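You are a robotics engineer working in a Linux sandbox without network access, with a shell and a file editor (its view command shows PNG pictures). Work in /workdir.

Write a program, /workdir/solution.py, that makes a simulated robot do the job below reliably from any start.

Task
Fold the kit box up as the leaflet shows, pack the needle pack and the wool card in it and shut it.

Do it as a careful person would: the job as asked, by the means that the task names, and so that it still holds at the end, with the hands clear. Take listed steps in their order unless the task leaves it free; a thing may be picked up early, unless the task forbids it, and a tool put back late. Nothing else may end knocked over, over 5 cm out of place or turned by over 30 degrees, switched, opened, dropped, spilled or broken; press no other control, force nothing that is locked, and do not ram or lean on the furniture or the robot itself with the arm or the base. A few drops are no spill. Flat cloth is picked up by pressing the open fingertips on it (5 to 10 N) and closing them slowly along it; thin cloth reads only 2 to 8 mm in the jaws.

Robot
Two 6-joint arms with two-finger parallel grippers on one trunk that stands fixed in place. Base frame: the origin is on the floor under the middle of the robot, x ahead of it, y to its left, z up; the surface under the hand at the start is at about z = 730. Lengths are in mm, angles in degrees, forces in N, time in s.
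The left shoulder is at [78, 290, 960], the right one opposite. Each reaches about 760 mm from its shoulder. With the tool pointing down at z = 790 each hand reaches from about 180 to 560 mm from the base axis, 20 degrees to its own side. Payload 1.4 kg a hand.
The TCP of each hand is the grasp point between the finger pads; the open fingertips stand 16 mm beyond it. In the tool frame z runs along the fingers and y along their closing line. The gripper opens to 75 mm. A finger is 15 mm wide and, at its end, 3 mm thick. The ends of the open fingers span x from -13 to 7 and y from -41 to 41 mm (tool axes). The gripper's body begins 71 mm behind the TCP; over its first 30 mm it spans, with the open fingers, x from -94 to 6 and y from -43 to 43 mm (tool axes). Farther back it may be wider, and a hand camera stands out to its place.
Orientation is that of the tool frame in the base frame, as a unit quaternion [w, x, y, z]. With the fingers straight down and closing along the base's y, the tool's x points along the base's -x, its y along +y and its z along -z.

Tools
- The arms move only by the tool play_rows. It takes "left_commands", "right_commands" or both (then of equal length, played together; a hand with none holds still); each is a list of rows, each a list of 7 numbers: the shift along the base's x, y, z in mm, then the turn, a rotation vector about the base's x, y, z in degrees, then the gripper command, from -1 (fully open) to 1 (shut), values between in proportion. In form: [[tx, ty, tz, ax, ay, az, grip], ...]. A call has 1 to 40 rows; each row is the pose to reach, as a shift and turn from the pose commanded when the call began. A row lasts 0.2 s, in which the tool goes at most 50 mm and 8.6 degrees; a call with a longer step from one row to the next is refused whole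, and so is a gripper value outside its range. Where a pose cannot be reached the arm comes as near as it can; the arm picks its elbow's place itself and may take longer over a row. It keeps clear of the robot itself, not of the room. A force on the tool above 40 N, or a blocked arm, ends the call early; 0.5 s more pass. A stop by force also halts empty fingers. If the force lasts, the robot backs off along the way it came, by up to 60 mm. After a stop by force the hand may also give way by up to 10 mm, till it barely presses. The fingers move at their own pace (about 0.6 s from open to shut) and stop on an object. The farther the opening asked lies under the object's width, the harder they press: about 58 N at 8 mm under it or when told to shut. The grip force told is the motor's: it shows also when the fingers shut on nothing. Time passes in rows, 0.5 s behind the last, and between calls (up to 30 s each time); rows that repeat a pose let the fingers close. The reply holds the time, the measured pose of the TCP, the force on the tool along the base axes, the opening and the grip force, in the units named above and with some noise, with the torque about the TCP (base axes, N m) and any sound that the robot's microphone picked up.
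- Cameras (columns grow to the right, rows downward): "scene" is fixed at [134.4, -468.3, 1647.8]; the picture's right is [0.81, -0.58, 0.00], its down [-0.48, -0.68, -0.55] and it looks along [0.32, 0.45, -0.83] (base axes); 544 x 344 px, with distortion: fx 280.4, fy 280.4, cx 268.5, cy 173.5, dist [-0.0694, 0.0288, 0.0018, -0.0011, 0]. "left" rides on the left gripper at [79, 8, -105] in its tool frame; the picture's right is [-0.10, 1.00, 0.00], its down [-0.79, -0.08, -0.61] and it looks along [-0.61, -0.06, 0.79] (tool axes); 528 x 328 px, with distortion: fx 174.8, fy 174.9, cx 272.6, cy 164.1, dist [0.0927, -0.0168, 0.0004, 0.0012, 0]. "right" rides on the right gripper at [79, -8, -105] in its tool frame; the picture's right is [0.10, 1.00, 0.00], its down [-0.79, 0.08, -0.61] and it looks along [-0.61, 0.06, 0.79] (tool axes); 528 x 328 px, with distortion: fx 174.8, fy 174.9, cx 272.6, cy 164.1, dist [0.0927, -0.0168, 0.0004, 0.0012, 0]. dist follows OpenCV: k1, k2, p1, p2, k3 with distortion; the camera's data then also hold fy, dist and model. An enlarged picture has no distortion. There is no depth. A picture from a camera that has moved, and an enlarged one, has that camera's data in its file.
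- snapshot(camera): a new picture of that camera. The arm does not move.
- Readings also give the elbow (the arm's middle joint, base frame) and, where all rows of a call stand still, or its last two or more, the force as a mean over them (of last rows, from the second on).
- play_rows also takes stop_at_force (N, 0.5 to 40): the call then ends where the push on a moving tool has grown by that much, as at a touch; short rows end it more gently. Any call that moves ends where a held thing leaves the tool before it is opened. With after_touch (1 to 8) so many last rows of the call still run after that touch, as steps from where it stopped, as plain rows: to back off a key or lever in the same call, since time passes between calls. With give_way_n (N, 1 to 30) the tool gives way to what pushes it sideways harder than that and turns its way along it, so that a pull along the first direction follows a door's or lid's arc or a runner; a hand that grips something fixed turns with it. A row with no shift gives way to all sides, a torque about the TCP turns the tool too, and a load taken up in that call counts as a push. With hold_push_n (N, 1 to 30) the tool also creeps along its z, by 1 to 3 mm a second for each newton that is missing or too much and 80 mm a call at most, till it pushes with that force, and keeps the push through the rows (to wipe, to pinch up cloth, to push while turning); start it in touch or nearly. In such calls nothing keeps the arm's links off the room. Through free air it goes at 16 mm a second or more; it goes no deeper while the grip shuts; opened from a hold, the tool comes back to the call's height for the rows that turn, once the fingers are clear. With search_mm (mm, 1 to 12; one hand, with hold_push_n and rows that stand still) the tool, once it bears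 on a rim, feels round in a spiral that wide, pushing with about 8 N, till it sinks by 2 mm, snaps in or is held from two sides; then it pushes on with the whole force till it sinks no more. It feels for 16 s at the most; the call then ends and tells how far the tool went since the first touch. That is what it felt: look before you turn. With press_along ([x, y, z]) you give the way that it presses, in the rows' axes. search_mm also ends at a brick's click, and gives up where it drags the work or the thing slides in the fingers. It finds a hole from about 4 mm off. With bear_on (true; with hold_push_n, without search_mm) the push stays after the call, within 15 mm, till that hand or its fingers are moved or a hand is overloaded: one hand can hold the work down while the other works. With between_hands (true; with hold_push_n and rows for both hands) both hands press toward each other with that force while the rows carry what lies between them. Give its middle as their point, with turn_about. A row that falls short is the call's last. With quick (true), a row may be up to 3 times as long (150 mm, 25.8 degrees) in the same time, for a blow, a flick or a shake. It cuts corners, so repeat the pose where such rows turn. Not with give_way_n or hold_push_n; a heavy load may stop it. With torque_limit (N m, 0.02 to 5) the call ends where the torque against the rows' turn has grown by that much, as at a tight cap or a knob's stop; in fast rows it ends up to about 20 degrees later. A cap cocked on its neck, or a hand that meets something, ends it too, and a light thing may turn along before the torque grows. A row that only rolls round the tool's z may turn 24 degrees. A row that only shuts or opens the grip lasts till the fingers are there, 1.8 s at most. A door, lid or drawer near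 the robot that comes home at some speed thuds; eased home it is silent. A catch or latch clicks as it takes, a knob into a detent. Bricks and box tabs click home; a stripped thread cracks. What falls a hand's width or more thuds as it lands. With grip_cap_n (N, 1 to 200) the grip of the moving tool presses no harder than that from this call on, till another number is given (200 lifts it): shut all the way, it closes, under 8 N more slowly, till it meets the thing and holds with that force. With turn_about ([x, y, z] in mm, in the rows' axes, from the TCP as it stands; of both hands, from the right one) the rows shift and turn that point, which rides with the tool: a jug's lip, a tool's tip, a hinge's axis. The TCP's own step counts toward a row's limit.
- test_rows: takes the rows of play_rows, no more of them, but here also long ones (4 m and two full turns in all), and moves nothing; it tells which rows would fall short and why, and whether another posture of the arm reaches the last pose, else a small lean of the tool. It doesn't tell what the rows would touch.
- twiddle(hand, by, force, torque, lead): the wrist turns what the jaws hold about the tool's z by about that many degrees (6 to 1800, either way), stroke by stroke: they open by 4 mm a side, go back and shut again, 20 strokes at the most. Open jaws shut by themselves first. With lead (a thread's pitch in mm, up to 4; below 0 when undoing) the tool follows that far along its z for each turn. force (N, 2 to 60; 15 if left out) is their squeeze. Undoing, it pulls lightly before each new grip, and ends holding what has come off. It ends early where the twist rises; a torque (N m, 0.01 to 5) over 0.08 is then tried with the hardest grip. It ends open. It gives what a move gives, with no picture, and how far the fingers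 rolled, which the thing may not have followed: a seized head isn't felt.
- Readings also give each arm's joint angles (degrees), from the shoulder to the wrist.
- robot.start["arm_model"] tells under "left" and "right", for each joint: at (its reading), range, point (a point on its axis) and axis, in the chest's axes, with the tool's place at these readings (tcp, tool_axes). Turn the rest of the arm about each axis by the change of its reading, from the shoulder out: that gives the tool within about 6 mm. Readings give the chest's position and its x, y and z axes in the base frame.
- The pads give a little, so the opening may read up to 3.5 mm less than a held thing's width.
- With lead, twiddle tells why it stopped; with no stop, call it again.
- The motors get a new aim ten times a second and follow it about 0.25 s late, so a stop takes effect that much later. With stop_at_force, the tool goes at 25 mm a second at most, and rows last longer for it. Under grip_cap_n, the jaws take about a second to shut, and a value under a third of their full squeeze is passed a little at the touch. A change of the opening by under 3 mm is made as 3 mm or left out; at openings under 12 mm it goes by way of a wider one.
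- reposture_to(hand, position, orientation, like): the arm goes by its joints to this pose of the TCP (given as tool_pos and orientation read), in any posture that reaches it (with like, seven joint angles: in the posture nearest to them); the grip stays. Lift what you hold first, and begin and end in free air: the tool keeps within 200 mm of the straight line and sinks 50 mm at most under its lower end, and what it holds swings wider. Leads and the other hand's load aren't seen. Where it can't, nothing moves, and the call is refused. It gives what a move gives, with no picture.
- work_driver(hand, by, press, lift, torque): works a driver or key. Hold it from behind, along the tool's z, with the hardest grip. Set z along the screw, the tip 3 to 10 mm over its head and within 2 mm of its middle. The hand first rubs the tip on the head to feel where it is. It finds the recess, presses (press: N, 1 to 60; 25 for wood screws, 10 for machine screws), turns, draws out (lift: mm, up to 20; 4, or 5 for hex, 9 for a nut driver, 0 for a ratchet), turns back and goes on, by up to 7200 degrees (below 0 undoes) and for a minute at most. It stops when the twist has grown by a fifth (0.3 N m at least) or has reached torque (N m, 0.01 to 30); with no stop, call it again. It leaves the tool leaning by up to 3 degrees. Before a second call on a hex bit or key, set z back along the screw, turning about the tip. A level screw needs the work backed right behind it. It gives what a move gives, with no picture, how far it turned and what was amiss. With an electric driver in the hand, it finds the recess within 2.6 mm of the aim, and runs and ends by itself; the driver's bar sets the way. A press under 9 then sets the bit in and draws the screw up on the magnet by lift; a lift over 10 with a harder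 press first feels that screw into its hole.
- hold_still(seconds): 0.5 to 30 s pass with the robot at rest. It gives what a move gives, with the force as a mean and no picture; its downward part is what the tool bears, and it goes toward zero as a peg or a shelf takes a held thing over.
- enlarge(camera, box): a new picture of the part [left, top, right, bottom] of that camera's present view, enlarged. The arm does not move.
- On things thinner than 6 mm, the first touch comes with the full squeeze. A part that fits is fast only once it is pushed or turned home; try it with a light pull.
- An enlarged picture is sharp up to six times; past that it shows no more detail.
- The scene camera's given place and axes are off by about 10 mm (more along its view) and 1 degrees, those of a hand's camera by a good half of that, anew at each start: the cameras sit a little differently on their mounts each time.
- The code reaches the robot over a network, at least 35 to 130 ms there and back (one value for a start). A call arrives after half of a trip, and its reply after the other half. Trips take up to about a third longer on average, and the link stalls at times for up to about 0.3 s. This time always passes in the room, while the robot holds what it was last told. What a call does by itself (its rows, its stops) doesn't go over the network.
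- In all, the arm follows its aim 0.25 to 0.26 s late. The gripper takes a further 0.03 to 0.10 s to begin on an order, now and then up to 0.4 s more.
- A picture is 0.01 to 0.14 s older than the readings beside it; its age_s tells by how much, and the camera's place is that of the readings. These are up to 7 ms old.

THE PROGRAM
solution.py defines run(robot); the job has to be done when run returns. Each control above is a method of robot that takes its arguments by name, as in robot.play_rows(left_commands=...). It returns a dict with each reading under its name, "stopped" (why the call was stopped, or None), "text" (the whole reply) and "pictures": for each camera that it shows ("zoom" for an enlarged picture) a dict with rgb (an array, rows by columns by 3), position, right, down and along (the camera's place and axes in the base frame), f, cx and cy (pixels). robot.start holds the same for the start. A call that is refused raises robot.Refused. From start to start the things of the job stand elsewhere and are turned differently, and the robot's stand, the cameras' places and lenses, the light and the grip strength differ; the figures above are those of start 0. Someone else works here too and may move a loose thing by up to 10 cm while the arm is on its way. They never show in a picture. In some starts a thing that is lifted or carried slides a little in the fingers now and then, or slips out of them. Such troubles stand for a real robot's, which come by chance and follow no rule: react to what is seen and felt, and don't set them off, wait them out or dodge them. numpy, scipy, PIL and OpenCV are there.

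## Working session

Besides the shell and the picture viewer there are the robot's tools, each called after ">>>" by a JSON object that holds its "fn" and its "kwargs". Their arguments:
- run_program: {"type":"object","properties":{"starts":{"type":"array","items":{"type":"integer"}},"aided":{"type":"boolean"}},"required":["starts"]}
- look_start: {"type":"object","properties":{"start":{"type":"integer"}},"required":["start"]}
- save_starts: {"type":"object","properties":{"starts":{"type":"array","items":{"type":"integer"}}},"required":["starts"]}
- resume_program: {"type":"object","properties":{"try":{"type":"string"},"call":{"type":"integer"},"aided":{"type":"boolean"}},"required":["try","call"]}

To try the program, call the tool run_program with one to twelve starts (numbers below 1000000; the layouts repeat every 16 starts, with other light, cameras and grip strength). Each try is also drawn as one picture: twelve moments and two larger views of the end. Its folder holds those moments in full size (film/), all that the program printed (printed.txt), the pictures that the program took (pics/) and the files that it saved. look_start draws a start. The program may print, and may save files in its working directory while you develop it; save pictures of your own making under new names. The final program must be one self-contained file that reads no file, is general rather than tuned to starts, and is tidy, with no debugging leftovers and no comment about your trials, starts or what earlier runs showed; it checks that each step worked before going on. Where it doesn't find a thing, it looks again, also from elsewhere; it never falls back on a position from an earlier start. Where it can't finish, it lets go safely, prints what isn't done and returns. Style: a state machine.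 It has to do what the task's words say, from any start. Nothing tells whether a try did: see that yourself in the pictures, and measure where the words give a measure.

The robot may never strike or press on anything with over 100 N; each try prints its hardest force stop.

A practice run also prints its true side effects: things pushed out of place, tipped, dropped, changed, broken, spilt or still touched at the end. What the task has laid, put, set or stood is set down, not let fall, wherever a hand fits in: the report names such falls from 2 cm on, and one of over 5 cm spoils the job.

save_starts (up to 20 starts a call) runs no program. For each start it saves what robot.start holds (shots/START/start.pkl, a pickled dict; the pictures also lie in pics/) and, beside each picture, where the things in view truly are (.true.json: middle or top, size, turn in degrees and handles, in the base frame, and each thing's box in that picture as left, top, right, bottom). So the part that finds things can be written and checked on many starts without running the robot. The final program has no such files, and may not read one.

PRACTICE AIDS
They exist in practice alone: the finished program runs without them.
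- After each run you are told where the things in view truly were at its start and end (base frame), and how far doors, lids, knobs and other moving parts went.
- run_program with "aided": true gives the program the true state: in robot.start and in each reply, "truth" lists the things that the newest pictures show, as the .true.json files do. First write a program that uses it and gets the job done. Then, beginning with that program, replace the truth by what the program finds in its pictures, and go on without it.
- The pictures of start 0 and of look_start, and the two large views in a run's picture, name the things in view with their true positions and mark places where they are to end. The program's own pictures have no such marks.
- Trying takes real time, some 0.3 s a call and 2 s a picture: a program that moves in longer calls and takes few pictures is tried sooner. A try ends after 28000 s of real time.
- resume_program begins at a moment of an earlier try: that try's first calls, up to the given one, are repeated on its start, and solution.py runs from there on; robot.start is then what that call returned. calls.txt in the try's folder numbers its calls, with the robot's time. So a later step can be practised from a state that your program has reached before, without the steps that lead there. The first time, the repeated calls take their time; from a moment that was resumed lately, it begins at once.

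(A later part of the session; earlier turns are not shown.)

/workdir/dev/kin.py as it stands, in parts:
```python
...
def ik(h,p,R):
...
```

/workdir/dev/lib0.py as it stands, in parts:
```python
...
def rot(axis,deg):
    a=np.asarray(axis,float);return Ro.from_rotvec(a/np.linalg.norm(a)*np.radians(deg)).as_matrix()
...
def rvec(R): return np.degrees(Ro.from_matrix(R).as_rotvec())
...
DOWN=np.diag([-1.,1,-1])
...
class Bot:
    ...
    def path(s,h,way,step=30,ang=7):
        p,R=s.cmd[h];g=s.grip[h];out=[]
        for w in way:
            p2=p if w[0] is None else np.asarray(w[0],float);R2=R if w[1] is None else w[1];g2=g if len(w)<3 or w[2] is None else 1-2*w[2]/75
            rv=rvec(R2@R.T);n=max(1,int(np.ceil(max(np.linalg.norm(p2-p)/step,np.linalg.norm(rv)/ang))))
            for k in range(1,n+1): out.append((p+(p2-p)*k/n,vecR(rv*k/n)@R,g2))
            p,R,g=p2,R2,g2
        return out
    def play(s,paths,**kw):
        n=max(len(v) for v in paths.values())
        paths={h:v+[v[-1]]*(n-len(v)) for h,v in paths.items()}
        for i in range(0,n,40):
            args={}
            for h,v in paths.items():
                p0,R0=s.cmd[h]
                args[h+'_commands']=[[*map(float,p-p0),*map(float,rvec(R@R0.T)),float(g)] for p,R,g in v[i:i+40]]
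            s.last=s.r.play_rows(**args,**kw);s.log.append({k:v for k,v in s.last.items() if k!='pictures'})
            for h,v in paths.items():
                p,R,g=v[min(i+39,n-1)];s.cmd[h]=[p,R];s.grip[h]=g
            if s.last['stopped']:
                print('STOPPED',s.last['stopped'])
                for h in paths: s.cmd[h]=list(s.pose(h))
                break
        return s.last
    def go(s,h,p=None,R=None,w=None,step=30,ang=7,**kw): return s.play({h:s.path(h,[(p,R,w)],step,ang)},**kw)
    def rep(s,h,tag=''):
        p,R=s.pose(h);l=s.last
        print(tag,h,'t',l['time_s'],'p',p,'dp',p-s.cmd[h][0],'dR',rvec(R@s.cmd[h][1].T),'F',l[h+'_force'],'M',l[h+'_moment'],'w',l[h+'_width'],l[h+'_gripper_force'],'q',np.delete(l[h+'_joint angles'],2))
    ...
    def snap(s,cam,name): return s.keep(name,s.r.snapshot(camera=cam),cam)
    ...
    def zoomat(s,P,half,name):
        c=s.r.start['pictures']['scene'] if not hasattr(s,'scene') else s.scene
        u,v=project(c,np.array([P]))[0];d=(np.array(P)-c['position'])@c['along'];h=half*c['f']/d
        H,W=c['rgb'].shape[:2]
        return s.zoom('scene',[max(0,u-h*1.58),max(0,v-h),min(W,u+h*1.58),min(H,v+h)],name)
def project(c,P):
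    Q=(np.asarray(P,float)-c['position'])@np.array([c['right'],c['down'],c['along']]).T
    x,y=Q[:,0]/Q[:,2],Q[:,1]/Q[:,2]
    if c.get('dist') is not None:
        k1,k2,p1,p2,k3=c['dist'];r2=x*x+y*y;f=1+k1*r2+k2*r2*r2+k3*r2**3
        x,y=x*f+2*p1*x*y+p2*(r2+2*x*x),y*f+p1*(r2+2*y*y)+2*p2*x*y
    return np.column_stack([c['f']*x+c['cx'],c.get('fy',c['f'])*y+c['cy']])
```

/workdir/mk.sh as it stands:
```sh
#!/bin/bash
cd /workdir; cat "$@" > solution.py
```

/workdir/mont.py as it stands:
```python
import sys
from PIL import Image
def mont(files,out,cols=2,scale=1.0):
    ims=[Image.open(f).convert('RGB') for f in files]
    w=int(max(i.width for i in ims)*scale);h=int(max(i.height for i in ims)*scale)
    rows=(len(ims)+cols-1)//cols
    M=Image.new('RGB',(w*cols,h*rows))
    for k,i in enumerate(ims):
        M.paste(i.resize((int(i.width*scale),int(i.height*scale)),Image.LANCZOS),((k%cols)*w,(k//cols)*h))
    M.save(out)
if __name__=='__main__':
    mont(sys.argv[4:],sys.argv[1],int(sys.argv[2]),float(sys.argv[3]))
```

View /workdir/v/a.png

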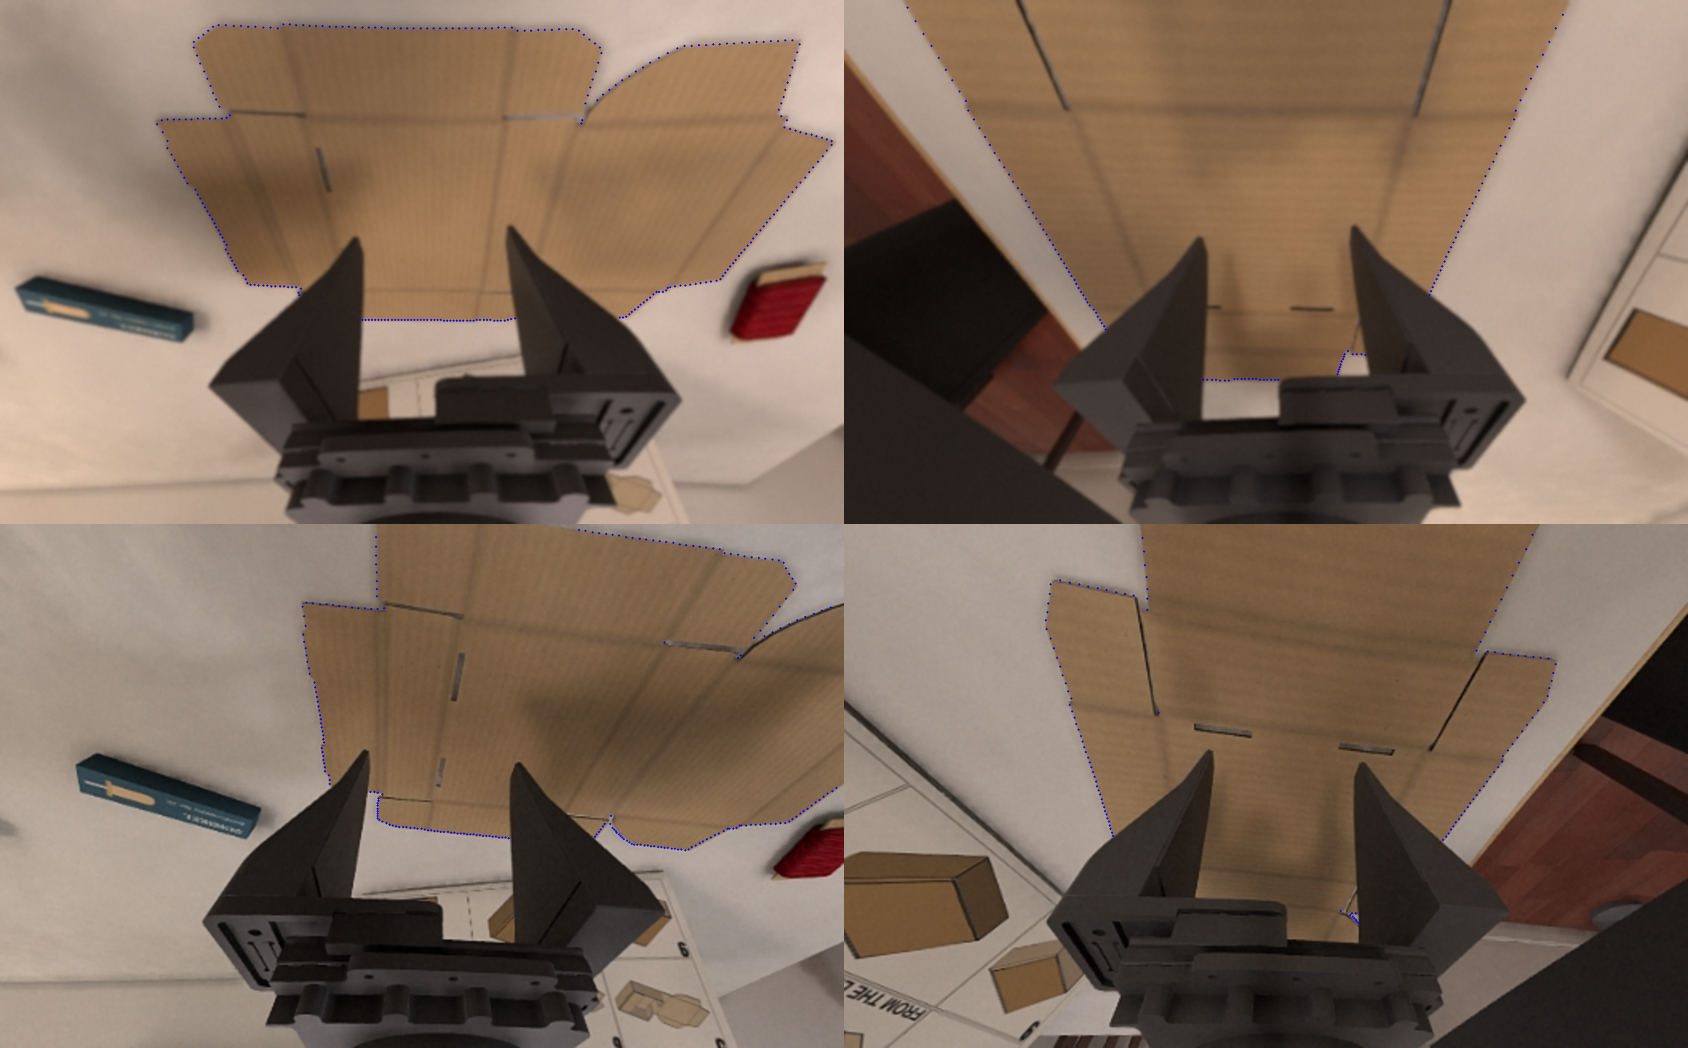

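```bash
cd /workdir; cat >> dev/lib0.py <<'E'
def truth(b,r=None):
    r=r or b.last;t=r['truth'];t=t['things'] if isinstance(t,dict) else t
    if not hasattr(b,'T'): b.T={}
    for x in t: b.T[x['name']]=x
    return {x['name']:x for x in t}
def tshow(b,tag='',r=None):
    T=truth(b,r);k=T.get('kit box',{})
    print('   ',tag,k.get('centre'),k.get('yaw'),k.get('tilt'),{''.join(w[0] for w in n.split()[2:]):x['now'] for n,x in sorted(T.items()) if 'now' in x and abs(x['now'])>0.5})
E
cat > dev/e3.py <<'E'
def run(robot):
    b=Bot(robot)
    c0=np.array([375,128,730.]);B=rot(Z,-2.7)
    W=lambda u,v,z:c0+B@[u,v,z]
    def tip(h,p,R,w=None,**k): return b.go(h,p-16*R[:,2],R,w,**k)
    Rr=rot(X,15)@rot(Z,60)@DOWN
    Rr=rot(Z,0)@DOWN
    tip('right',W(-20,-110,60),Rr,75);b.rep('right')
    tip('right',W(-20,-110,10),Rr,75);b.rep('right')
    for z in(0,-10,-20,-30,-40):
        tip('right',W(-20,-110,z),Rr,75);b.rep('right',z)
    Rl=B@DOWN
    tip('left',W(155,30,120),Rl,0);b.rep('left')
    tip('left',W(155,30,15),Rl,0);b.rep('left')
    b.zoomat(W(100,0,30),130,'a0')
    for z in(5,0,-5,-10):
        tip('left',W(155,30,z),Rl,0);b.rep('left',z)
    for u in(145,140,135,130,125):
        tip('left',W(u,30,-6),Rl,0);b.rep('left',u);tshow(b)
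    b.snap('left','l0')
    for u,z in[(125,0),(125,5),(124,10),(122,15),(120,20),(117,25),(113,30),(108,33),(100,35),(92,35)]:
        tip('left',W(u,30,z),Rl,0);b.rep('left',(u,z));tshow(b)
    b.snap('left','l1')
    tip('left',W(150,30,35),Rl,0);tshow(b)
    tshow(b,'',b.snap('left','l2'))
    tshow(b,'',b.zoomat(W(100,0,30),130,'a1'))
    tshow(b,'',robot.hold_still(seconds=10))
E
./mk.sh dev/lib0.py dev/kin.py dev/e3.py
```

```text
(no output)
```

>>> {"fn": "run_program", "kwargs": {"starts": [6], "aided": true}}

```text
start 6: the program ran to its end; ended at 40 s after 35 calls; force stops 0; side effects: kit box is still touched; kit box inner is still touched; picture: runs/005_start6/film.png
truly, at the start (base frame, mm): kit box middle [375.0, 128.0, 731.0], turned -3.0 degrees; needle pack middle [472.0, -206.0, 740.0], turned -117.0 degrees; kit box inside top [375.0, 130.0, 733.0], turned -3.0 degrees; wool card middle [490.0, 497.0, 739.0], turned -166.0 degrees; kit box left front ear middle [258.0, 31.0, 731.0], turned to -0.0 degrees (shut 90.0, open 0.0); kit box inner wall middle [367.0, -31.0, 731.0], turned to -0.0 degrees (shut 90.0, open 0.0); kit box wall top middle [369.0, -3.0, 731.0], turned to -0.0 degrees (shut 90.0, open 0.0); kit box front wall middle [370.0, 26.0, 731.0], turned to -0.0 degrees (shut 90.0, open 0.0); kit box left side middle [263.0, 134.0, 731.0], turned to -0.0 degrees (shut 90.0, open 0.0); kit box left lid wing middle [283.0, 335.0, 731.0], turned to 0.0 degrees (shut 90.0, open 0.0); kit box right front ear middle [482.0, 21.0, 731.0], turned to -0.0 degrees (shut 90.0, open 0.0); kit box lid flap middle [389.0, 420.0, 731.0], turned to 0.0 degrees (shut 90.0, open 0.0); kit box right side middle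 [487.0, 123.0, 731.0], turned to -0.0 degrees (shut 90.0, open 0.0); kit box lid middle [384.0, 327.0, 731.0], turned to 0.0 degrees (shut 90.0, open 0.0); kit box left back ear middle [268.0, 235.0, 731.0], turned to 0.0 degrees (shut 90.0, open 0.0); kit box back wall middle [380.0, 230.0, 731.0], turned to -0.0 degrees (shut 90.0, open 0.0)
truly, at the end (base frame, mm): kit box middle [375.0, 128.0, 731.0], turned -3.0 degrees; needle pack middle [472.0, -206.0, 740.0], turned -117.0 degrees; kit box inside top [375.0, 130.0, 733.0], turned -3.0 degrees; wool card middle [490.0, 497.0, 739.0], turned -166.0 degrees; kit box front wall middle [370.0, 26.0, 731.0], turned to -0.0 degrees (shut 90.0, open 0.0); kit box wall top middle [369.0, -3.0, 731.0], turned to -0.1 degrees (shut 90.0, open 0.0); kit box inner wall middle [367.0, -31.0, 731.0], turned to 0.1 degrees (shut 90.0, open 0.0); kit box right side middle [487.0, 123.0, 732.0], turned to -0.0 degrees (shut 90.0, open 0.0); kit box right back ear middle [491.0, 225.0, 732.0], turned to 0.1 degrees (shut 90.0, open 0.0); kit box left front ear middle [258.0, 31.0, 732.0], turned to 0.0 degrees (shut 90.0, open 0.0); kit box right front ear middle [482.0, 21.0, 732.0], turned to 0.1 degrees (shut 90.0, open 0.0); kit box left side middle [263.0, 134.0, 731.0], turned to 0.0 degrees (shut 90.0, open 0.0); kit box back wall middle [379.0, 231.0, 732.0], turned to 0.0 degrees (shut 90.0, open 0.0); kit box right lid wing middle [485.0, 326.0, 732.0], turned to -0.0 degrees (shut 90.0, open 0.0); box leaflet middle [699.0, 185.0, 863.0], turned -76.0 degrees; kit box lid middle [384.0, 327.0, 732.0], turned to -0.0 degrees (shut 90.0, open 0.0)
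truly, parts that move: kit box left front ear turns from 90 (shut) to 0 (open) degrees: -0 at the start, -0 to -0 on the way, 0 at the end; kit box inner wall turns from 90 (shut) to 0 (open) degrees: -0 at the start, -0 to 0.1 on the way, 0.1 at the end; kit box wall top turns from 90 (shut) to 0 (open) degrees: -0 at the start, -0.1 to -0 on the way, -0.1 at the end; kit box front wall turns from 90 (shut) to 0 (open) degrees: -0 at the start, -0 to -0 on the way, -0 at the end; kit box left side turns from 90 (shut) to 0 (open) degrees: -0 at the start, -0 to -0 on the way, 0 at the end; kit box left lid wing turns from 90 (shut) to 0 (open) degrees: 0 at the start, 0 to 0 on the way, 0 at the end; kit box right front ear turns from 90 (shut) to 0 (open) degrees: -0 at the start, -0 to 0.1 on the way, 0.1 at the end; kit box lid flap turns from 90 (shut) to 0 (open) degrees: 0 at the start, 0 to 0 on the way, 0 at the end
.3]
     [375.0, 128.0, 731.0] -3.0 0 {}
125 left t 19.8 p [493.8 173.9 749.5] dp [-7.5 21.8  9.5] dR [-0.5 -2.7  0.1] F [3.5, -0.2, 1.2] M [-0.01, -0.03, -0.03] w 0.0 38.9 q [15.1 60.7 65.8 50.7 90.2 12.5]
     [375.0, 128.0, 731.0] -3.0 0 {}
(125, 0) left t 20.8 p [485.  174.8 750.7] dp [-16.3  22.7   4.7] dR [-0.  -0.9 -0. ] F [2.7, 0.2, 0.4] M [-0.05, -0.05, -0.03] w 0.0 39.8 q [15.3 60.5 66.2 52.4 90.2 12.6]
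     [375.0, 128.0, 731.0] -3.0 0 {}
(125, 5) left t 21.6 p [480.8 175.4 751.6] dp [-20.5  23.3   0.6] dR [ 0.2 -0.1 -0. ] F [1.5, 0.9, -0.8] M [-0.01, -0.01, -0.01] w 0.0 39.3 q [15.3 60.4 66.4 53.2 90.2 12.6]
     [375.0, 128.0, 731.0] -3.0 0 {}
(124, 10) left t 22.4 p [480.6 175.3 757.1] dp [-19.7  23.2   1.1] dR [ 0.1 -0.3  0.1] F [2.3, -1.0, -0.6] M [0.01, -0.03, -0.01] w 0.0 39.1 q [15.3 59.5 66.8 53.5 90.2 12.6]
     [375.0, 128.0, 731.0] -3.0 0 {}
(122, 15) left t 23.1 p [478.2 175.8 761.9] dp [-20.1  23.6   0.9] dR [ 0.2 -0.1 -0. ] F [2.2, -0.9, -1.0] M [0.0, 0.01, -0.01] w 0.0 39.0 q [15.3 58.5 67.5 53.9 90.2 12.6]
     [375.0, 128.0, 731.0] -3.0 0 {}
(120, 20) left t 24.0 p [476.9 175.7 767.5] dp [-19.4  23.4   1.5] dR [ 0.1 -0.2 -0. ] F [2.7, -0.9, -1.5] M [-0.02, -0.03, 0.0] w 0.0 39.1 q [15.4 57.6 67.9 54.3 90.2 12.7]
     [375.0, 128.0, 731.0] -3.0 0 {}
(117, 25) left t 24.8 p [473.  175.4 773. ] dp [-20.3  22.9   2. ] dR [ 0.2 -0.1 -0. ] F [3.5, -1.0, -1.0] M [0.0, 0.03, -0.03] w 0.0 39.6 q [15.6 56.2 69.2 54.5 90.2 12.9]
     [375.0, 128.0, 731.0] -3.0 0 {}
(113, 30) left t 25.6 p [469.1 175.5 777.6] dp [-20.2  22.9   1.6] dR [ 0.2 -0.1 -0. ] F [2.6, -1.2, -0.4] M [0.04, -0.01, -0.06] w 0.0 39.4 q [15.7 54.9 70.6 54.4 90.2 13. ]
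     [375.0, 128.0, 731.0] -3.0 0 {}
(108, 33) left t 26.3 p [462.8 176.3 781.2] dp [-21.5  23.4   2.2] dR [ 0.4  0.3 -0. ] F [1.4, -0.7, -0.8] M [0.02, 0.01, -0.01] w 0.0 39.9 q [15.8 53.5 72.5 54.3 90.2 13.1]
     [375.0, 128.0, 731.0] -3.0 0 {}
(100, 35) left t 27.1 p [454.7 176.8 782.9] dp [-21.6  23.5   1.9] dR [ 0.4  0.3 -0. ] F [2.4, -1.2, -1.1] M [0.03, 0.02, -0.01] w 0.0 39.3 q [16.  51.6 75.8 53.1 90.2 13.3]
     [375.0, 128.0, 731.0] -3.0 0 {}
(92, 35) left t 27.9 p [447.  177.6 783.1] dp [-21.3  24.    2.1] dR [ 0.4  0.3 -0. ] F [1.6, -0.4, -0.1] M [0.02, 0.01, -0.02] w 0.0 39.7 q [16.2 49.9 79.  51.5 90.2 13.5]
     [375.0, 128.0, 731.0] -3.0 0 {}
     [375.0, 128.0, 731.0] -3.0 0 {}
     [375.0, 128.0, 731.0] -3.0 0 {}
     [375.0, 128.0, 731.0] -3.0 0 {}
     [375.0, 128.0, 731.0] -3.0 0 {}
```

```bash
cd /workdir/runs/005_start6; head -24 printed.txt; python3 ../../mont.py ../../v/a.png 2 1.2 a0.png l0.png l1.png a1.png
```

```text
 right t 2.0 p [347.1  20.1 809.9] dp [-2.7  1.   3.9] dR [-0.3 -0.  -0.1] F [-3.5, -2.1, -0.5] M [0.0, -0.02, 0.01] w 75.0 0.1 q [44.1 49.9 72.3 58.  90.2 44.2]
 right t 2.9 p [352.   22.5 763.7] dp [2.2 3.4 7.7] dR [ 0.2 -0.6 -0.2] F [-0.4, -0.4, 1.4] M [-0.02, 0.01, 0.02] w 75.0 0.0 q [43.9 54.7 74.5 50.2 90.2 44. ]
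0 right t 3.7 p [351.8  22.6 753.1] dp [2.  3.5 7.1] dR [ 0.2 -0.5 -0.2] F [0.0, -0.2, 1.0] M [-0.02, 0.01, 0.01] w 75.0 0.1 q [43.9 55.9 74.7 48.9 90.2 44.1]
-10 right t 4.5 p [351.9  22.9 751.7] dp [ 2.1  3.8 15.7] dR [ 0.3 -0.5 -0.2] F [-0.2, -1.8, 3.8] M [0.13, 0.0, -0.03] w 75.0 0.0 q [43.9 56.1 74.7 48.6 90.1 44.1]
-20 right t 5.3 p [351.9  23.5 750.9] dp [ 2.1  4.4 24.9] dR [ 0.7 -0.2 -0.1] F [-0.8, -1.6, 6.8] M [0.18, 0.04, -0.04] w 74.8 0.1 q [43.8 56.2 74.9 48.3 89.6 43.9]
-30 right t 6.0 p [351.7  23.3 750.2] dp [ 1.9  4.2 34.2] dR [ 0.9  0.  -0. ] F [-1.4, -1.6, 11.3] M [0.05, 0.03, -0.03] w 74.8 0.1 q [43.7 56.3 74.9 48.2 89.4 43.7]
-40 right t 6.8 p [351.6  23.4 749.7] dp [ 1.8  4.3 43.7] dR [ 0.9  0.1 -0. ] F [-2.8, -3.2, 15.9] M [-0.11, -0.01, -0.02] w 74.8 0.0 q [43.7 56.4 74.8 48.2 89.3 43.7]
 left t 11.0 p [512.1 174.3 875.3] dp [-19.1  23.6   9.3] dR [-0.5 -0.8 -0. ] F [1.1, -0.6, -0.1] M [-0.01, 0.01, 0.0] w 0.0 39.3 q [14.4 66.  26.6 86.6 89.7 11.6]
 left t 12.4 p [517.5 172.4 780.3] dp [-13.7  21.7  19.3] dR [-0.7 -1.7 -0. ] F [-1.2, 0.0, 0.5] M [-0.02, -0.01, 0.01] w 0.0 39.7 q [14.4 66.4 47.3 64.5 89.8 11.7]
5 left t 13.3 p [515.5 173.2 766.2] dp [-15.7  22.5  15.2] dR [-0.6 -1.  -0. ] F [2.8, -0.4, 0.0] M [0.0, 0.04, -0.01] w 0.0 39.2 q [14.4 67.6 48.5 62.7 89.8 11.7]
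0 left t 14.3 p [515.2 173.2 761.1] dp [-16.   22.5  15.1] dR [-0.6 -1.1 -0. ] F [1.6, 0.7, 0.1] M [0.03, 0.07, -0.02] w 0.0 39.5 q [14.4 67.9 49.  61.9 89.8 11.7]
-5 left t 15.1 p [514.9 172.9 756.1] dp [-16.3  22.2  15.1] dR [-0.6 -1.1 -0. ] F [0.3, 0.3, 0.5] M [-0.05, 0.03, 0.01] w 0.0 38.8 q [14.5 68.3 49.3 61.1 89.8 11.8]
-10 left t 15.9 p [514.8 172.6 751.5] dp [-16.4  21.9  15.5] dR [-0.6 -1.1 -0. ] F [0.3, -0.2, -0.2] M [0.0, 0.02, -0.01] w 0.0 39.9 q [14.5 68.6 49.7 60.4 89.8 11.8]
145 left t 16.7 p [511.4 173.1 749.3] dp [-9.9 22.   9.3] dR [-0.7 -2.   0.1] F [5.3, -0.3, 0.8] M [-0.03, 0.01, 0.0] w 0.0 39.4 q [14.5 66.3 54.6 56.8 89.8 11.9]
     [375.0, 128.0, 731.0] -3.0 0 {}
140 left t 17.5 p [509.  173.  749.4] dp [-7.3 21.6  9.4] dR [-0.8 -2.7  0.2] F [3.2, -0.6, 1.8] M [0.0, 0.01, -0.05] w 0.0 39.0 q [14.6 64.7 57.8 54.6 89.9 12.1]
     [375.0, 128.0, 731.0] -3.0 0 {}
135 left t 18.3 p [504.5 173.  749.5] dp [-6.8 21.4  9.5] dR [-0.8 -3.   0.1] F [3.0, -0.7, 0.1] M [-0.02, 0.0, -0.06] w 0.0 39.0 q [14.8 63.2 60.8 53.  90.  12.2]
     [375.0, 128.0, 731.0] -3.0 0 {}
130 left t 19.1 p [499.1 173.6 749.6] dp [-7.2 21.8  9.6] dR [-0.6 -2.6  0.1] F [3.2, -0.4, 0.4] M [-0.03, 0.0, -0.01] w 0.0 39.2 q [14.9 62.1 63.1 52.  90.1 12.3]
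     [375.0, 128.0, 731.0] -3.0 0 {}
125 left t 19.8 p [493.8 173.9 749.5] dp [-7.5 21.8  9.5] dR [-0.5 -2.7  0.1] F [3.5, -0.2, 1.2] M [-0.01, -0.03, -0.03] w 0.0 38.9 q [15.1 60.7 65.8 50.7 90.2 12.5]
     [375.0, 128.0, 731.0] -3.0 0 {}
(125, 0) left t 20.8 p [485.  174.8 750.7] dp [-16.3  22.7   4.7] dR [-0.  -0.9 -0. ] F [2.7, 0.2, 0.4] M [-0.05, -0.05, -0.03] w 0.0 39.8 q [15.3 60.5 66.2 52.4 90.2 12.6]
```

View /workdir/v/a.png

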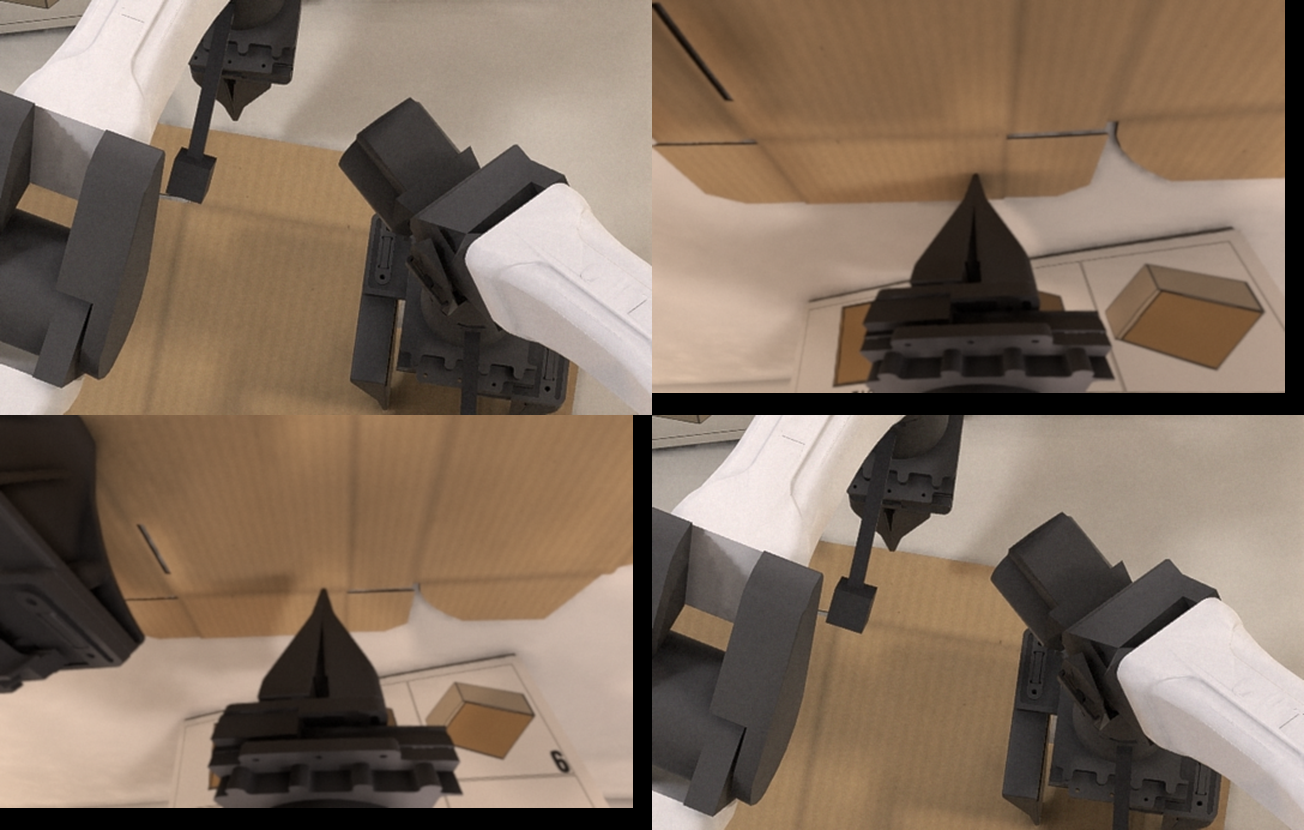

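```bash
cd /workdir; python3 - <<'E'
s=open('dev/lib0.py').read()
s=s.replace("""            if s.last['stopped']:""","""            odd=[l for l in s.last['text'].split('\\n') if not l.startswith(('time_s','left_','right_','chest ','left joints allow','right joints allow'))]
            if odd: print('NOTE',odd)
            if s.last['stopped']:""")
open('dev/lib0.py','w').write(s)
s=open('dev/e3.py').read()
s=s.replace("    tip('left',W(155,30,120),Rl,0);b.rep('left')\n","""    p0,R0=b.cmd['left']
    rows=[[*map(float,p-p0),*map(float,rvec(R@R0.T)),-1] for p,R,g in b.path('left',[(W(155,30,136),Rl,0)])]
    r=robot.test_rows(left_commands=rows);print(r['text'],r.keys())
    print(ik('left',W(155,30,136),Rl))
    tip('left',W(120,30,60),Rl,0);b.rep('left')
    tip('left',W(155,30,40),Rl,0);b.rep('left')
""").replace("for z in(5,0,-5,-10)","for z in(5,0,-5,-10,-15)").replace("W(u,30,-6)","W(u,30,-10)").replace("(145,140,135,130,125)","(150,145,140,135,130,125)").replace("[(125,0),","[(125,-5),(125,0),")
open('dev/e3.py','w').write(s)
E
./mk.sh dev/lib0.py dev/kin.py dev/e3.py
```

```text
(no output)
```

>>> {"fn": "run_program", "kwargs": {"starts": [6], "aided": true}}

```text
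start 6: the program ran to its end; ended at 43 s after 40 calls; force stops 0; side effects: kit box is still touched; kit box inner is still touched; picture: runs/006_start6/film.png
truly, at the start (base frame, mm): kit box middle [375.0, 128.0, 731.0], turned -3.0 degrees; needle pack middle [472.0, -206.0, 740.0], turned -117.0 degrees; kit box inside top [375.0, 130.0, 733.0], turned -3.0 degrees; wool card middle [490.0, 497.0, 739.0], turned -166.0 degrees; kit box left front ear middle [258.0, 31.0, 731.0], turned to -0.0 degrees (shut 90.0, open 0.0); kit box inner wall middle [367.0, -31.0, 731.0], turned to -0.0 degrees (shut 90.0, open 0.0); kit box wall top middle [369.0, -3.0, 731.0], turned to -0.0 degrees (shut 90.0, open 0.0); kit box front wall middle [370.0, 26.0, 731.0], turned to -0.0 degrees (shut 90.0, open 0.0); kit box left side middle [263.0, 134.0, 731.0], turned to -0.0 degrees (shut 90.0, open 0.0); kit box left lid wing middle [283.0, 335.0, 731.0], turned to 0.0 degrees (shut 90.0, open 0.0); kit box right front ear middle [482.0, 21.0, 731.0], turned to -0.0 degrees (shut 90.0, open 0.0); kit box lid flap middle [389.0, 420.0, 731.0], turned to 0.0 degrees (shut 90.0, open 0.0); kit box right side middle [487.0, 123.0, 731.0], turned to -0.0 degrees (shut 90.0, open 0.0); kit box lid middle [384.0, 327.0, 731.0], turned to 0.0 degrees (shut 90.0, open 0.0); kit box left back ear middle [268.0, 235.0, 731.0], turned to 0.0 degrees (shut 90.0, open 0.0); kit box back wall middle [380.0, 230.0, 731.0], turned to -0.0 degrees (shut 90.0, open 0.0)
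truly, at the end (base frame, mm): kit box middle [373.0, 129.0, 732.0], turned -2.0 degrees; needle pack middle [472.0, -206.0, 740.0], turned -117.0 degrees; kit box inside top [373.0, 131.0, 733.0], turned -2.0 degrees; wool card middle [490.0, 497.0, 739.0], turned -166.0 degrees; kit box front wall middle [369.0, 27.0, 731.0], turned to 0.0 degrees (shut 90.0, open 0.0); kit box wall top middle [368.0, -2.0, 731.0], turned to -0.1 degrees (shut 90.0, open 0.0); kit box inner wall middle [367.0, -31.0, 731.0], turned to 0.2 degrees (shut 90.0, open 0.0); kit box right side middle [485.0, 125.0, 732.0], turned to 0.5 degrees (shut 90.0, open 0.0); kit box left front ear middle [258.0, 31.0, 732.0], turned to 1.3 degrees (shut 90.0, open 0.0); kit box right back ear middle [489.0, 226.0, 732.0], turned to -0.0 degrees (shut 90.0, open 0.0); kit box right front ear middle [481.0, 22.0, 732.0], turned to 1.3 degrees (shut 90.0, open 0.0); kit box left side middle [261.0, 133.0, 732.0], turned to 0.0 degrees (shut 90.0, open 0.0); kit box back wall middle [377.0, 231.0, 732.0], turned to -0.3 degrees (shut 90.0, open 0.0); box leaflet middle [699.0, 185.0, 863.0], turned -76.0 degrees; kit box right lid wing middle [483.0, 327.0, 732.0], turned to -0.0 degrees (shut 90.0, open 0.0); kit box left back ear middle [265.0, 235.0, 732.0], turned to -0.0 degrees (shut 90.0, open 0.0)
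truly, parts that move: kit box left front ear turns from 90 (shut) to 0 (open) degrees: -0 at the start, -0 to 1.3 on the way, 1.3 at the end; kit box inner wall turns from 90 (shut) to 0 (open) degrees: -0 at the start, -0 to 0.2 on the way, 0.2 at the end; kit box wall top turns from 90 (shut) to 0 (open) degrees: -0 at the start, -0.1 to -0 on the way, -0.1 at the end; kit box front wall turns from 90 (shut) to 0 (open) degrees: -0 at the start, -0 to 0.4 on the way, 0 at the end; kit box left side turns from 90 (shut) to 0 (open) degrees: -0 at the start, -0 to -0 on the way, 0 at the end; kit box left lid wing turns from 90 (shut) to 0 (open) degrees: 0 at the start, 0 to 0 on the way, 0 at the end; kit box right front ear turns from 90 (shut) to 0 (open) degrees: -0 at the start, -0 to 1.3 on the way, 1.3 at the end; kit box lid flap turns from 90 (shut) to 0 (open) degrees: 0 at the start, 0 to 0 on the way, 0 at the end
25, 0) left t 24.0 p [517.  149.4 747.3] dp [15.7 -2.7  1.3] dR [-1.4 -4.9  0.2] F [3.9, -1.0, -0.2] M [-0.08, -0.08, 0.01] w 0.0 38.9 q [16.9 66.3 54.9 53.7 90.  14.4]
     [375.0, 128.0, 731.0] -3.0 0 {}
(125, 5) left t 24.8 p [517.1 149.4 748.2] dp [15.8 -2.7 -2.8] dR [-1.4 -4.9  0.2] F [2.9, -0.9, -2.1] M [-0.05, -0.07, -0.02] w 0.0 39.1 q [16.9 66.2 54.9 53.8 90.1 14.4]
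     [375.0, 128.0, 732.0] -3.0 0 {'rs': 0.7}
(124, 10) left t 25.6 p [516.4 149.9 752.6] dp [16.1 -2.2 -3.4] dR [-1.4 -4.9  0.2] F [5.1, -0.8, -1.0] M [-0.07, -0.05, -0.04] w 0.0 39.4 q [17.  65.6 55.  54.3 90.1 14.4]
     [375.0, 129.0, 732.0] -3.0 0 {'bw': -0.6, 'rs': 4.5}
(122, 15) left t 26.3 p [506.4 153.2 757.5] dp [ 8.1  1.  -3.5] dR [-0.5 -3.   0.1] F [2.7, 0.3, -0.2] M [-0.02, -0.02, -0.02] w 0.0 38.8 q [17.  64.7 55.9 56.4 90.3 14.4]
     [373.0, 129.0, 732.0] -2.0 0 {'lfe': 1.3, 'rfe': 1.3}
(120, 20) left t 27.1 p [490.6 154.8 761.9] dp [-5.7  2.5 -4.1] dR [ 0.5  0.1 -0. ] F [2.1, -1.2, -0.3] M [0.01, 0.01, -0.04] w 0.0 39.3 q [17.4 63.7 57.3 59.2 90.3 14.6]
     [373.0, 129.0, 732.0] -2.0 0 {'lfe': 1.3, 'rfe': 1.3}
(117, 25) left t 27.9 p [489.2 154.8 767.3] dp [-4.1  2.3 -3.7] dR [ 0.3 -0.1 -0. ] F [4.3, -1.2, -0.4] M [-0.01, -0.01, -0.02] w 0.0 39.5 q [17.4 62.6 58.2 59.2 90.3 14.6]
     [373.0, 129.0, 732.0] -2.0 0 {'lfe': 1.3, 'rfe': 1.3}
(113, 30) left t 28.7 p [483.2 155.1 773. ] dp [-6.1  2.5 -3. ] dR [ 0.5  0.2 -0. ] F [2.6, -1.3, -0.1] M [-0.03, -0.04, -0.02] w 0.0 38.8 q [17.6 60.9 60.3 59.2 90.3 14.8]
     [373.0, 129.0, 732.0] -2.0 0 {'lfe': 1.3, 'rfe': 1.3}
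(108, 33) left t 29.4 p [476.6 155.7 775.8] dp [-7.7  2.8 -3.2] dR [ 0.5  0.6 -0. ] F [3.4, -1.5, -0.9] M [0.01, 0.0, -0.03] w 0.0 39.7 q [17.8 59.2 62.9 58.6 90.3 14.9]
     [373.0, 129.0, 732.0] -2.0 0 {'lfe': 1.3, 'rfe': 1.3}
(100, 35) left t 30.2 p [469.  156.4 779. ] dp [-7.3  3.1 -2. ] dR [ 0.5  0.6 -0. ] F [3.6, -1.0, 0.4] M [0.02, -0.01, -0.03] w 0.0 38.9 q [18.  57.  66.5 57.3 90.3 15.2]
     [373.0, 129.0, 732.0] -2.0 0 {'lfe': 1.3, 'rfe': 1.3}
(92, 35) left t 31.0 p [461.6 156.5 778.9] dp [-6.7  2.9 -2.1] dR [ 0.5  0.6 -0. ] F [2.3, 0.3, 0.0] M [0.03, 0.01, 0.0] w 0.0 38.9 q [18.2 55.2 69.9 55.6 90.3 15.4]
     [373.0, 129.0, 732.0] -2.0 0 {'lfe': 1.3, 'rfe': 1.3}
     [373.0, 129.0, 732.0] -2.0 0 {'lfe': 1.3, 'rfe': 1.3}
     [373.0, 129.0, 732.0] -2.0 0 {'lfe': 1.3, 'rfe': 1.3}
     [373.0, 129.0, 732.0] -2.0 0 {'lfe': 1.3, 'rfe': 1.3}
     [373.0, 129.0, 732.0] -2.0 0 {'lfe': 1.3, 'rfe': 1.3}
```

```bash
cd /workdir/runs/006_start6; tail -n +8 printed.txt | cut -c1-900; python3 ../../mont.py ../../v/a.png 2 1.2 l0.png l1.png l2.png a1.png
```

```text
left hand would fall short: row 17, 18 (row 17: joint 4 at its end (1 is at the shoulder); short by 7.0 mm and 0.0 degrees; no clear posture reaches the last pose from here; it does with the tool turned by [10.0, -11.0, 0.0] degrees about the base axes) dict_keys(['stopped', 'text', 'left hand would fall short', 'truth', 'pictures'])
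(array([16.4, 74.2, 13.8, 92. , 90. , 13.7]), np.float64(-20.960259692278214))
 left t 11.3 p [496.8 155.8 810.4] dp [0.5 3.5 4.4] dR [-0.5 -0.3 -0. ] F [-3.6, 1.3, 0.4] M [-0.02, -0.02, 0.0] w 0.0 39.2 q [16.8 61.1 50.9 67.5 89.6 14. ]
NOTE ["left hand out of reach, approached as far as the arm can: row 2 (row 2: the arm can't take that pose from this posture; short by 7.0 mm and 0.0 degrees)"]
 left t 12.3 p [523.9 149.7 791.3] dp [-7.3 -1.   5.3] dR [-0.2  0.3 -0. ] F [-0.4, 0.2, 0.3] M [-0.01, -0.04, 0.01] w 0.0 39.2 q [16.6 80.9 16.2 83.2 89.6 13.8]
 left t 13.0 p [521.6 151.9 756.2] dp [-9.6  1.2 -4.8] dR [0.  1.1 0.1] F [2.3, -0.6, -1.7] M [0.0, 0.06, 0.0] w 0.0 39.4 q [16.5 80.2 25.7 75.2 89.7 13.8]
5 left t 14.4 p [522.7 151.2 749.5] dp [-8.5  0.5 -1.5] dR [-0.2  0.7  0.1] F [3.7, -0.8, -1.1] M [-0.01, 0.07, -0.01] w 0.0 39.9 q [16.5 79.4 28.7 72.5 89.7 13.8]
0 left t 15.1 p [522.8 151.3 746.6] dp [-8.4  0.6  0.6] dR [-0.2  0.6  0.1] F [3.2, -0.9, 0.5] M [0.0, 0.02, 0.0] w 0.0 38.7 q [16.5 79.5 29.3 71.8 89.7 13.8]
-5 left t 16.0 p [522.8 150.5 746.8] dp [-8.4 -0.2  5.8] dR [-0.2  0.5 -0. ] F [4.0, -2.0, 1.7] M [-0.01, 0.0, -0.03] w 0.0 39.4 q [16.6 79.3 29.7 71.5 89.7 13.8]
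-10 left t 16.8 p [522.6 150.9 746. ] dp [-8.6  0.2 10. ] dR [-0.2  0.5 -0. ] F [-0.2, -0.5, 1.5] M [0.02, 0.02, 0.01] w 0.0 39.9 q [16.5 79.3 29.8 71.4 89.7 13.8]
-15 left t 17.5 p [522.4 150.9 745.7] dp [-8.8  0.2 14.7] dR [-0.2  0.6 -0. ] F [-2.4, 0.4, 3.7] M [0.0, -0.03, 0.02] w 0.0 38.9 q [16.5 79.3 29.8 71.4 89.7 13.8]
150 left t 18.3 p [521.8 150.2 746.2] dp [-4.4 -0.7 10.2] dR [-0.5 -0.2 -0. ] F [3.1, -1.6, 3.8] M [0.01, 0.03, 0.03] w 0.0 39.3 q [16.6 76.6 35.1 67.9 89.7 13.8]
     [375.0, 128.0, 731.0] -3.0 0 {}
145 left t 19.1 p [520.9 149.6 746.1] dp [-0.4 -1.5 10.1] dR [-0.7 -1.2 -0.2] F [4.1, -0.4, 3.0] M [0.02, 0.05, -0.03] w 0.0 39.3 q [16.7 73.9 40.3 64.4 89.7 13.8]
     [375.0, 128.0, 731.0] -3.0 0 {}
140 left t 19.9 p [520.3 149.5 746.5] dp [ 4.  -1.9 10.5] dR [-1.  -2.3 -0.2] F [3.8, -1.1, 2.6] M [0.0, 0.04, -0.05] w 0.0 39.2 q [16.8 71.7 44.7 61.2 89.7 13.9]
     [375.0, 128.0, 731.0] -3.0 0 {}
135 left t 20.6 p [519.2 149.4 746.5] dp [ 7.9 -2.2 10.5] dR [-1.1 -3.1 -0.1] F [4.5, -1.0, 3.1] M [-0.02, 0.05, -0.04] w 0.0 38.9 q [16.8 69.9 48.1 58.8 89.7 14. ]
     [375.0, 128.0, 731.0] -3.0 0 {}
130 left t 21.4 p [518.7 149.2 746.4] dp [12.4 -2.6 10.4] dR [-1.4 -4.   0.1] F [5.4, -0.1, 2.9] M [-0.01, 0.01, -0.06] w 0.0 39.0 q [16.8 68.1 51.7 56.1 89.8 14.2]
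     [375.0, 128.0, 731.0] -3.0 0 {}
125 left t 22.3 p [517.5 149.2 746.9] dp [16.2 -2.9 10.9] dR [-1.5 -4.8  0.2] F [6.3, -1.5, 2.7] M [-0.04, -0.02, 0.02] w 0.0 39.2 q [16.9 66.5 54.6 53.8 90.  14.4]
     [375.0, 128.0, 731.0] -3.0 0 {}
(125, -5) left t 23.2 p [517.  149.5 747. ] dp [15.7 -2.6  6. ] dR [-1.5 -4.8  0.2] F [5.1, -0.6, 0.8] M [0.01, 0.0, -0.01] w 0.0 39.1 q [16.9 66.3 54.9 53.7 90.  14.4]
     [375.0, 128.0, 731.0] -3.0 0 {}
(125, 0) left t 24.0 p [517.  149.4 747.3] dp [15.7 -2.7  1.3] dR [-1.4 -4.9  0.2] F [3.9, -1.0, -0.2] M [-0.08, -0.08, 0.01] w 0.0 38.9 q [16.9 66.3 54.9 53.7 90.  14.4]
     [375.0, 128.0, 731.0] -3.0 0 {}
(125, 5) left t 24.8 p [517.1 149.4 748.2] dp [15.8 -2.7 -2.8] dR [-1.4 -4.9  0.2] F [2.9, -0.9, -2.1] M [-0.05, -0.07, -0.02] w 0.0 39.1 q [16.9 66.2 54.9 53.8 90.1 14.4]
     [375.0, 128.0, 732.0] -3.0 0 {'rs': 0.7}
(124, 10) left t 25.6 p [516.4 149.9 752.6] dp [16.1 -2.2 -3.4] dR [-1.4 -4.9  0.2] F [5.1, -0.8, -1.0] M [-0.07, -0.05, -0.04] w 0.0 39.4 q [17.  65.6 55.  54.3 90.1 14.4]
     [375.0, 129.0, 732.0] -3.0 0 {'bw': -0.6, 'rs': 4.5}
(122, 15) left t 26.3 p [506.4 153.2 757.5] dp [ 8.1  1.  -3.5] dR [-0.5 -3.   0.1] F [2.7, 0.3, -0.2] M [-0.02, -0.02, -0.02] w 0.0 38.8 q [17.  64.7 55.9 56.4 90.3 14.4]
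     [373.0, 129.0, 732.0] -2.0 0 {'lfe': 1.3, 'rfe': 1.3}
(120, 20) left t 27.1 p [490.6 154.8 761.9] dp [-5.7  2.5 -4.1] dR [ 0.5  0.1 -0. ] F [2.1, -1.2, -0.3] M [0.01, 0.01, -0.04] w 0.0 39.3 q [17.4 63.7 57.3 59.2 90.3 14.6]
     [373.0, 129.0, 732.0] -2.0 0 {'lfe': 1.3, 'rfe': 1.3}
(117, 25) left t 27.9 p [489.2 154.8 767.3] dp [-4.1  2.3 -3.7] dR [ 0.3 -0.1 -0. ] F [4.3, -1.2, -0.4] M [-0.01, -0.01, -0.02] w 0.0 39.5 q [17.4 62.6 58.2 59.2 90.3 14.6]
     [373.0, 129.0, 732.0] -2.0 0 {'lfe': 1.3, 'rfe': 1.3}
(113, 30) left t 28.7 p [483.2 155.1 773. ] dp [-6.1  2.5 -3. ] dR [ 0.5  0.2 -0. ] F [2.6, -1.3, -0.1] M [-0.03, -0.04, -0.02] w 0.0 38.8 q [17.6 60.9 60.3 59.2 90.3 14.8]
     [373.0, 129.0, 732.0] -2.0 0 {'lfe': 1.3, 'rfe': 1.3}
(108, 33) left t 29.4 p [476.6 155.7 775.8] dp [-7.7  2.8 -3.2] dR [ 0.5  0.6 -0. ] F [3.4, -1.5, -0.9] M [0.01, 0.0, -0.03] w 0.0 39.7 q [17.8 59.2 62.9 58.6 90.3 14.9]
     [373.0, 129.0, 732.0] -2.0 0 {'lfe': 1.3, 'rfe': 1.3}
(100, 35) left t 30.2 p [469.  156.4 779. ] dp [-7.3  3.1 -2. ] dR [ 0.5  0.6 -0. ] F [3.6, -1.0, 0.4] M [0.02, -0.01, -0.03] w 0.0 38.9 q [18.  57.  66.5 57.3 90.3 15.2]
     [373.0, 129.0, 732.0] -2.0 0 {'lfe': 1.3, 'rfe': 1.3}
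(92, 35) left t 31.0 p [461.6 156.5 778.9] dp [-6.7  2.9 -2.1] dR [ 0.5  0.6 -0. ] F [2.3, 0.3, 0.0] M [0.03, 0.01, 0.0] w 0.0 38.9 q [18.2 55.2 69.9 55.6 90.3 15.4]
     [373.0, 129.0, 732.0] -2.0 0 {'lfe': 1.3, 'rfe': 1.3}
     [373.0, 129.0, 732.0] -2.0 0 {'lfe': 1.3, 'rfe': 1.3}
     [373.0, 129.0, 732.0] -2.0 0 {'lfe': 1.3, 'rfe': 1.3}
     [373.0, 129.0, 732.0] -2.0 0 {'lfe': 1.3, 'rfe': 1.3}
     [373.0, 129.0, 732.0] -2.0 0 {'lfe': 1.3, 'rfe': 1.3}
```

```bash
cd /workdir; cat > t.py <<'E'
for f in['lib0','kin','model0']: exec(open(f'dev/{f}.py').read())
S=0.4
xs=np.arange(850,50,-1/S);ys=np.arange(650,-600,-1/S)
Xg,Yg=np.meshgrid(xs,ys,indexing='ij');P=np.stack([Xg,Yg,0*Xg+731],-1).reshape(-1,3)
ims=[]
for i in range(16):
    c=pickle.load(open(f'shots/{i}/start.pkl','rb'))['pictures']['scene'];uv=project(c,P).reshape(Xg.shape+(2,)).astype('f4')
    im=cv2.remap(c['rgb'],uv[...,0],uv[...,1],cv2.INTER_CUBIC)
    for x in range(100,900,100): cv2.line(im,(0,int((850-x)*S)),(999,int((850-x)*S)),(0,255,0),1);cv2.putText(im,str(x),(0,int((850-x)*S)),0,.4,(255,255,0))
    cv2.line(im,(int(650*S),0),(int(650*S),999),(0,255,0),1);cv2.putText(im,str(i),(470,20),0,.6,(255,0,0),2)
    ims.append(im)
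Image.fromarray(np.vstack([np.hstack(ims[k:k+4]) for k in range(0,16,4)])).save('v/a.png')
E
python3 t.py
```

```text
(no output)
```

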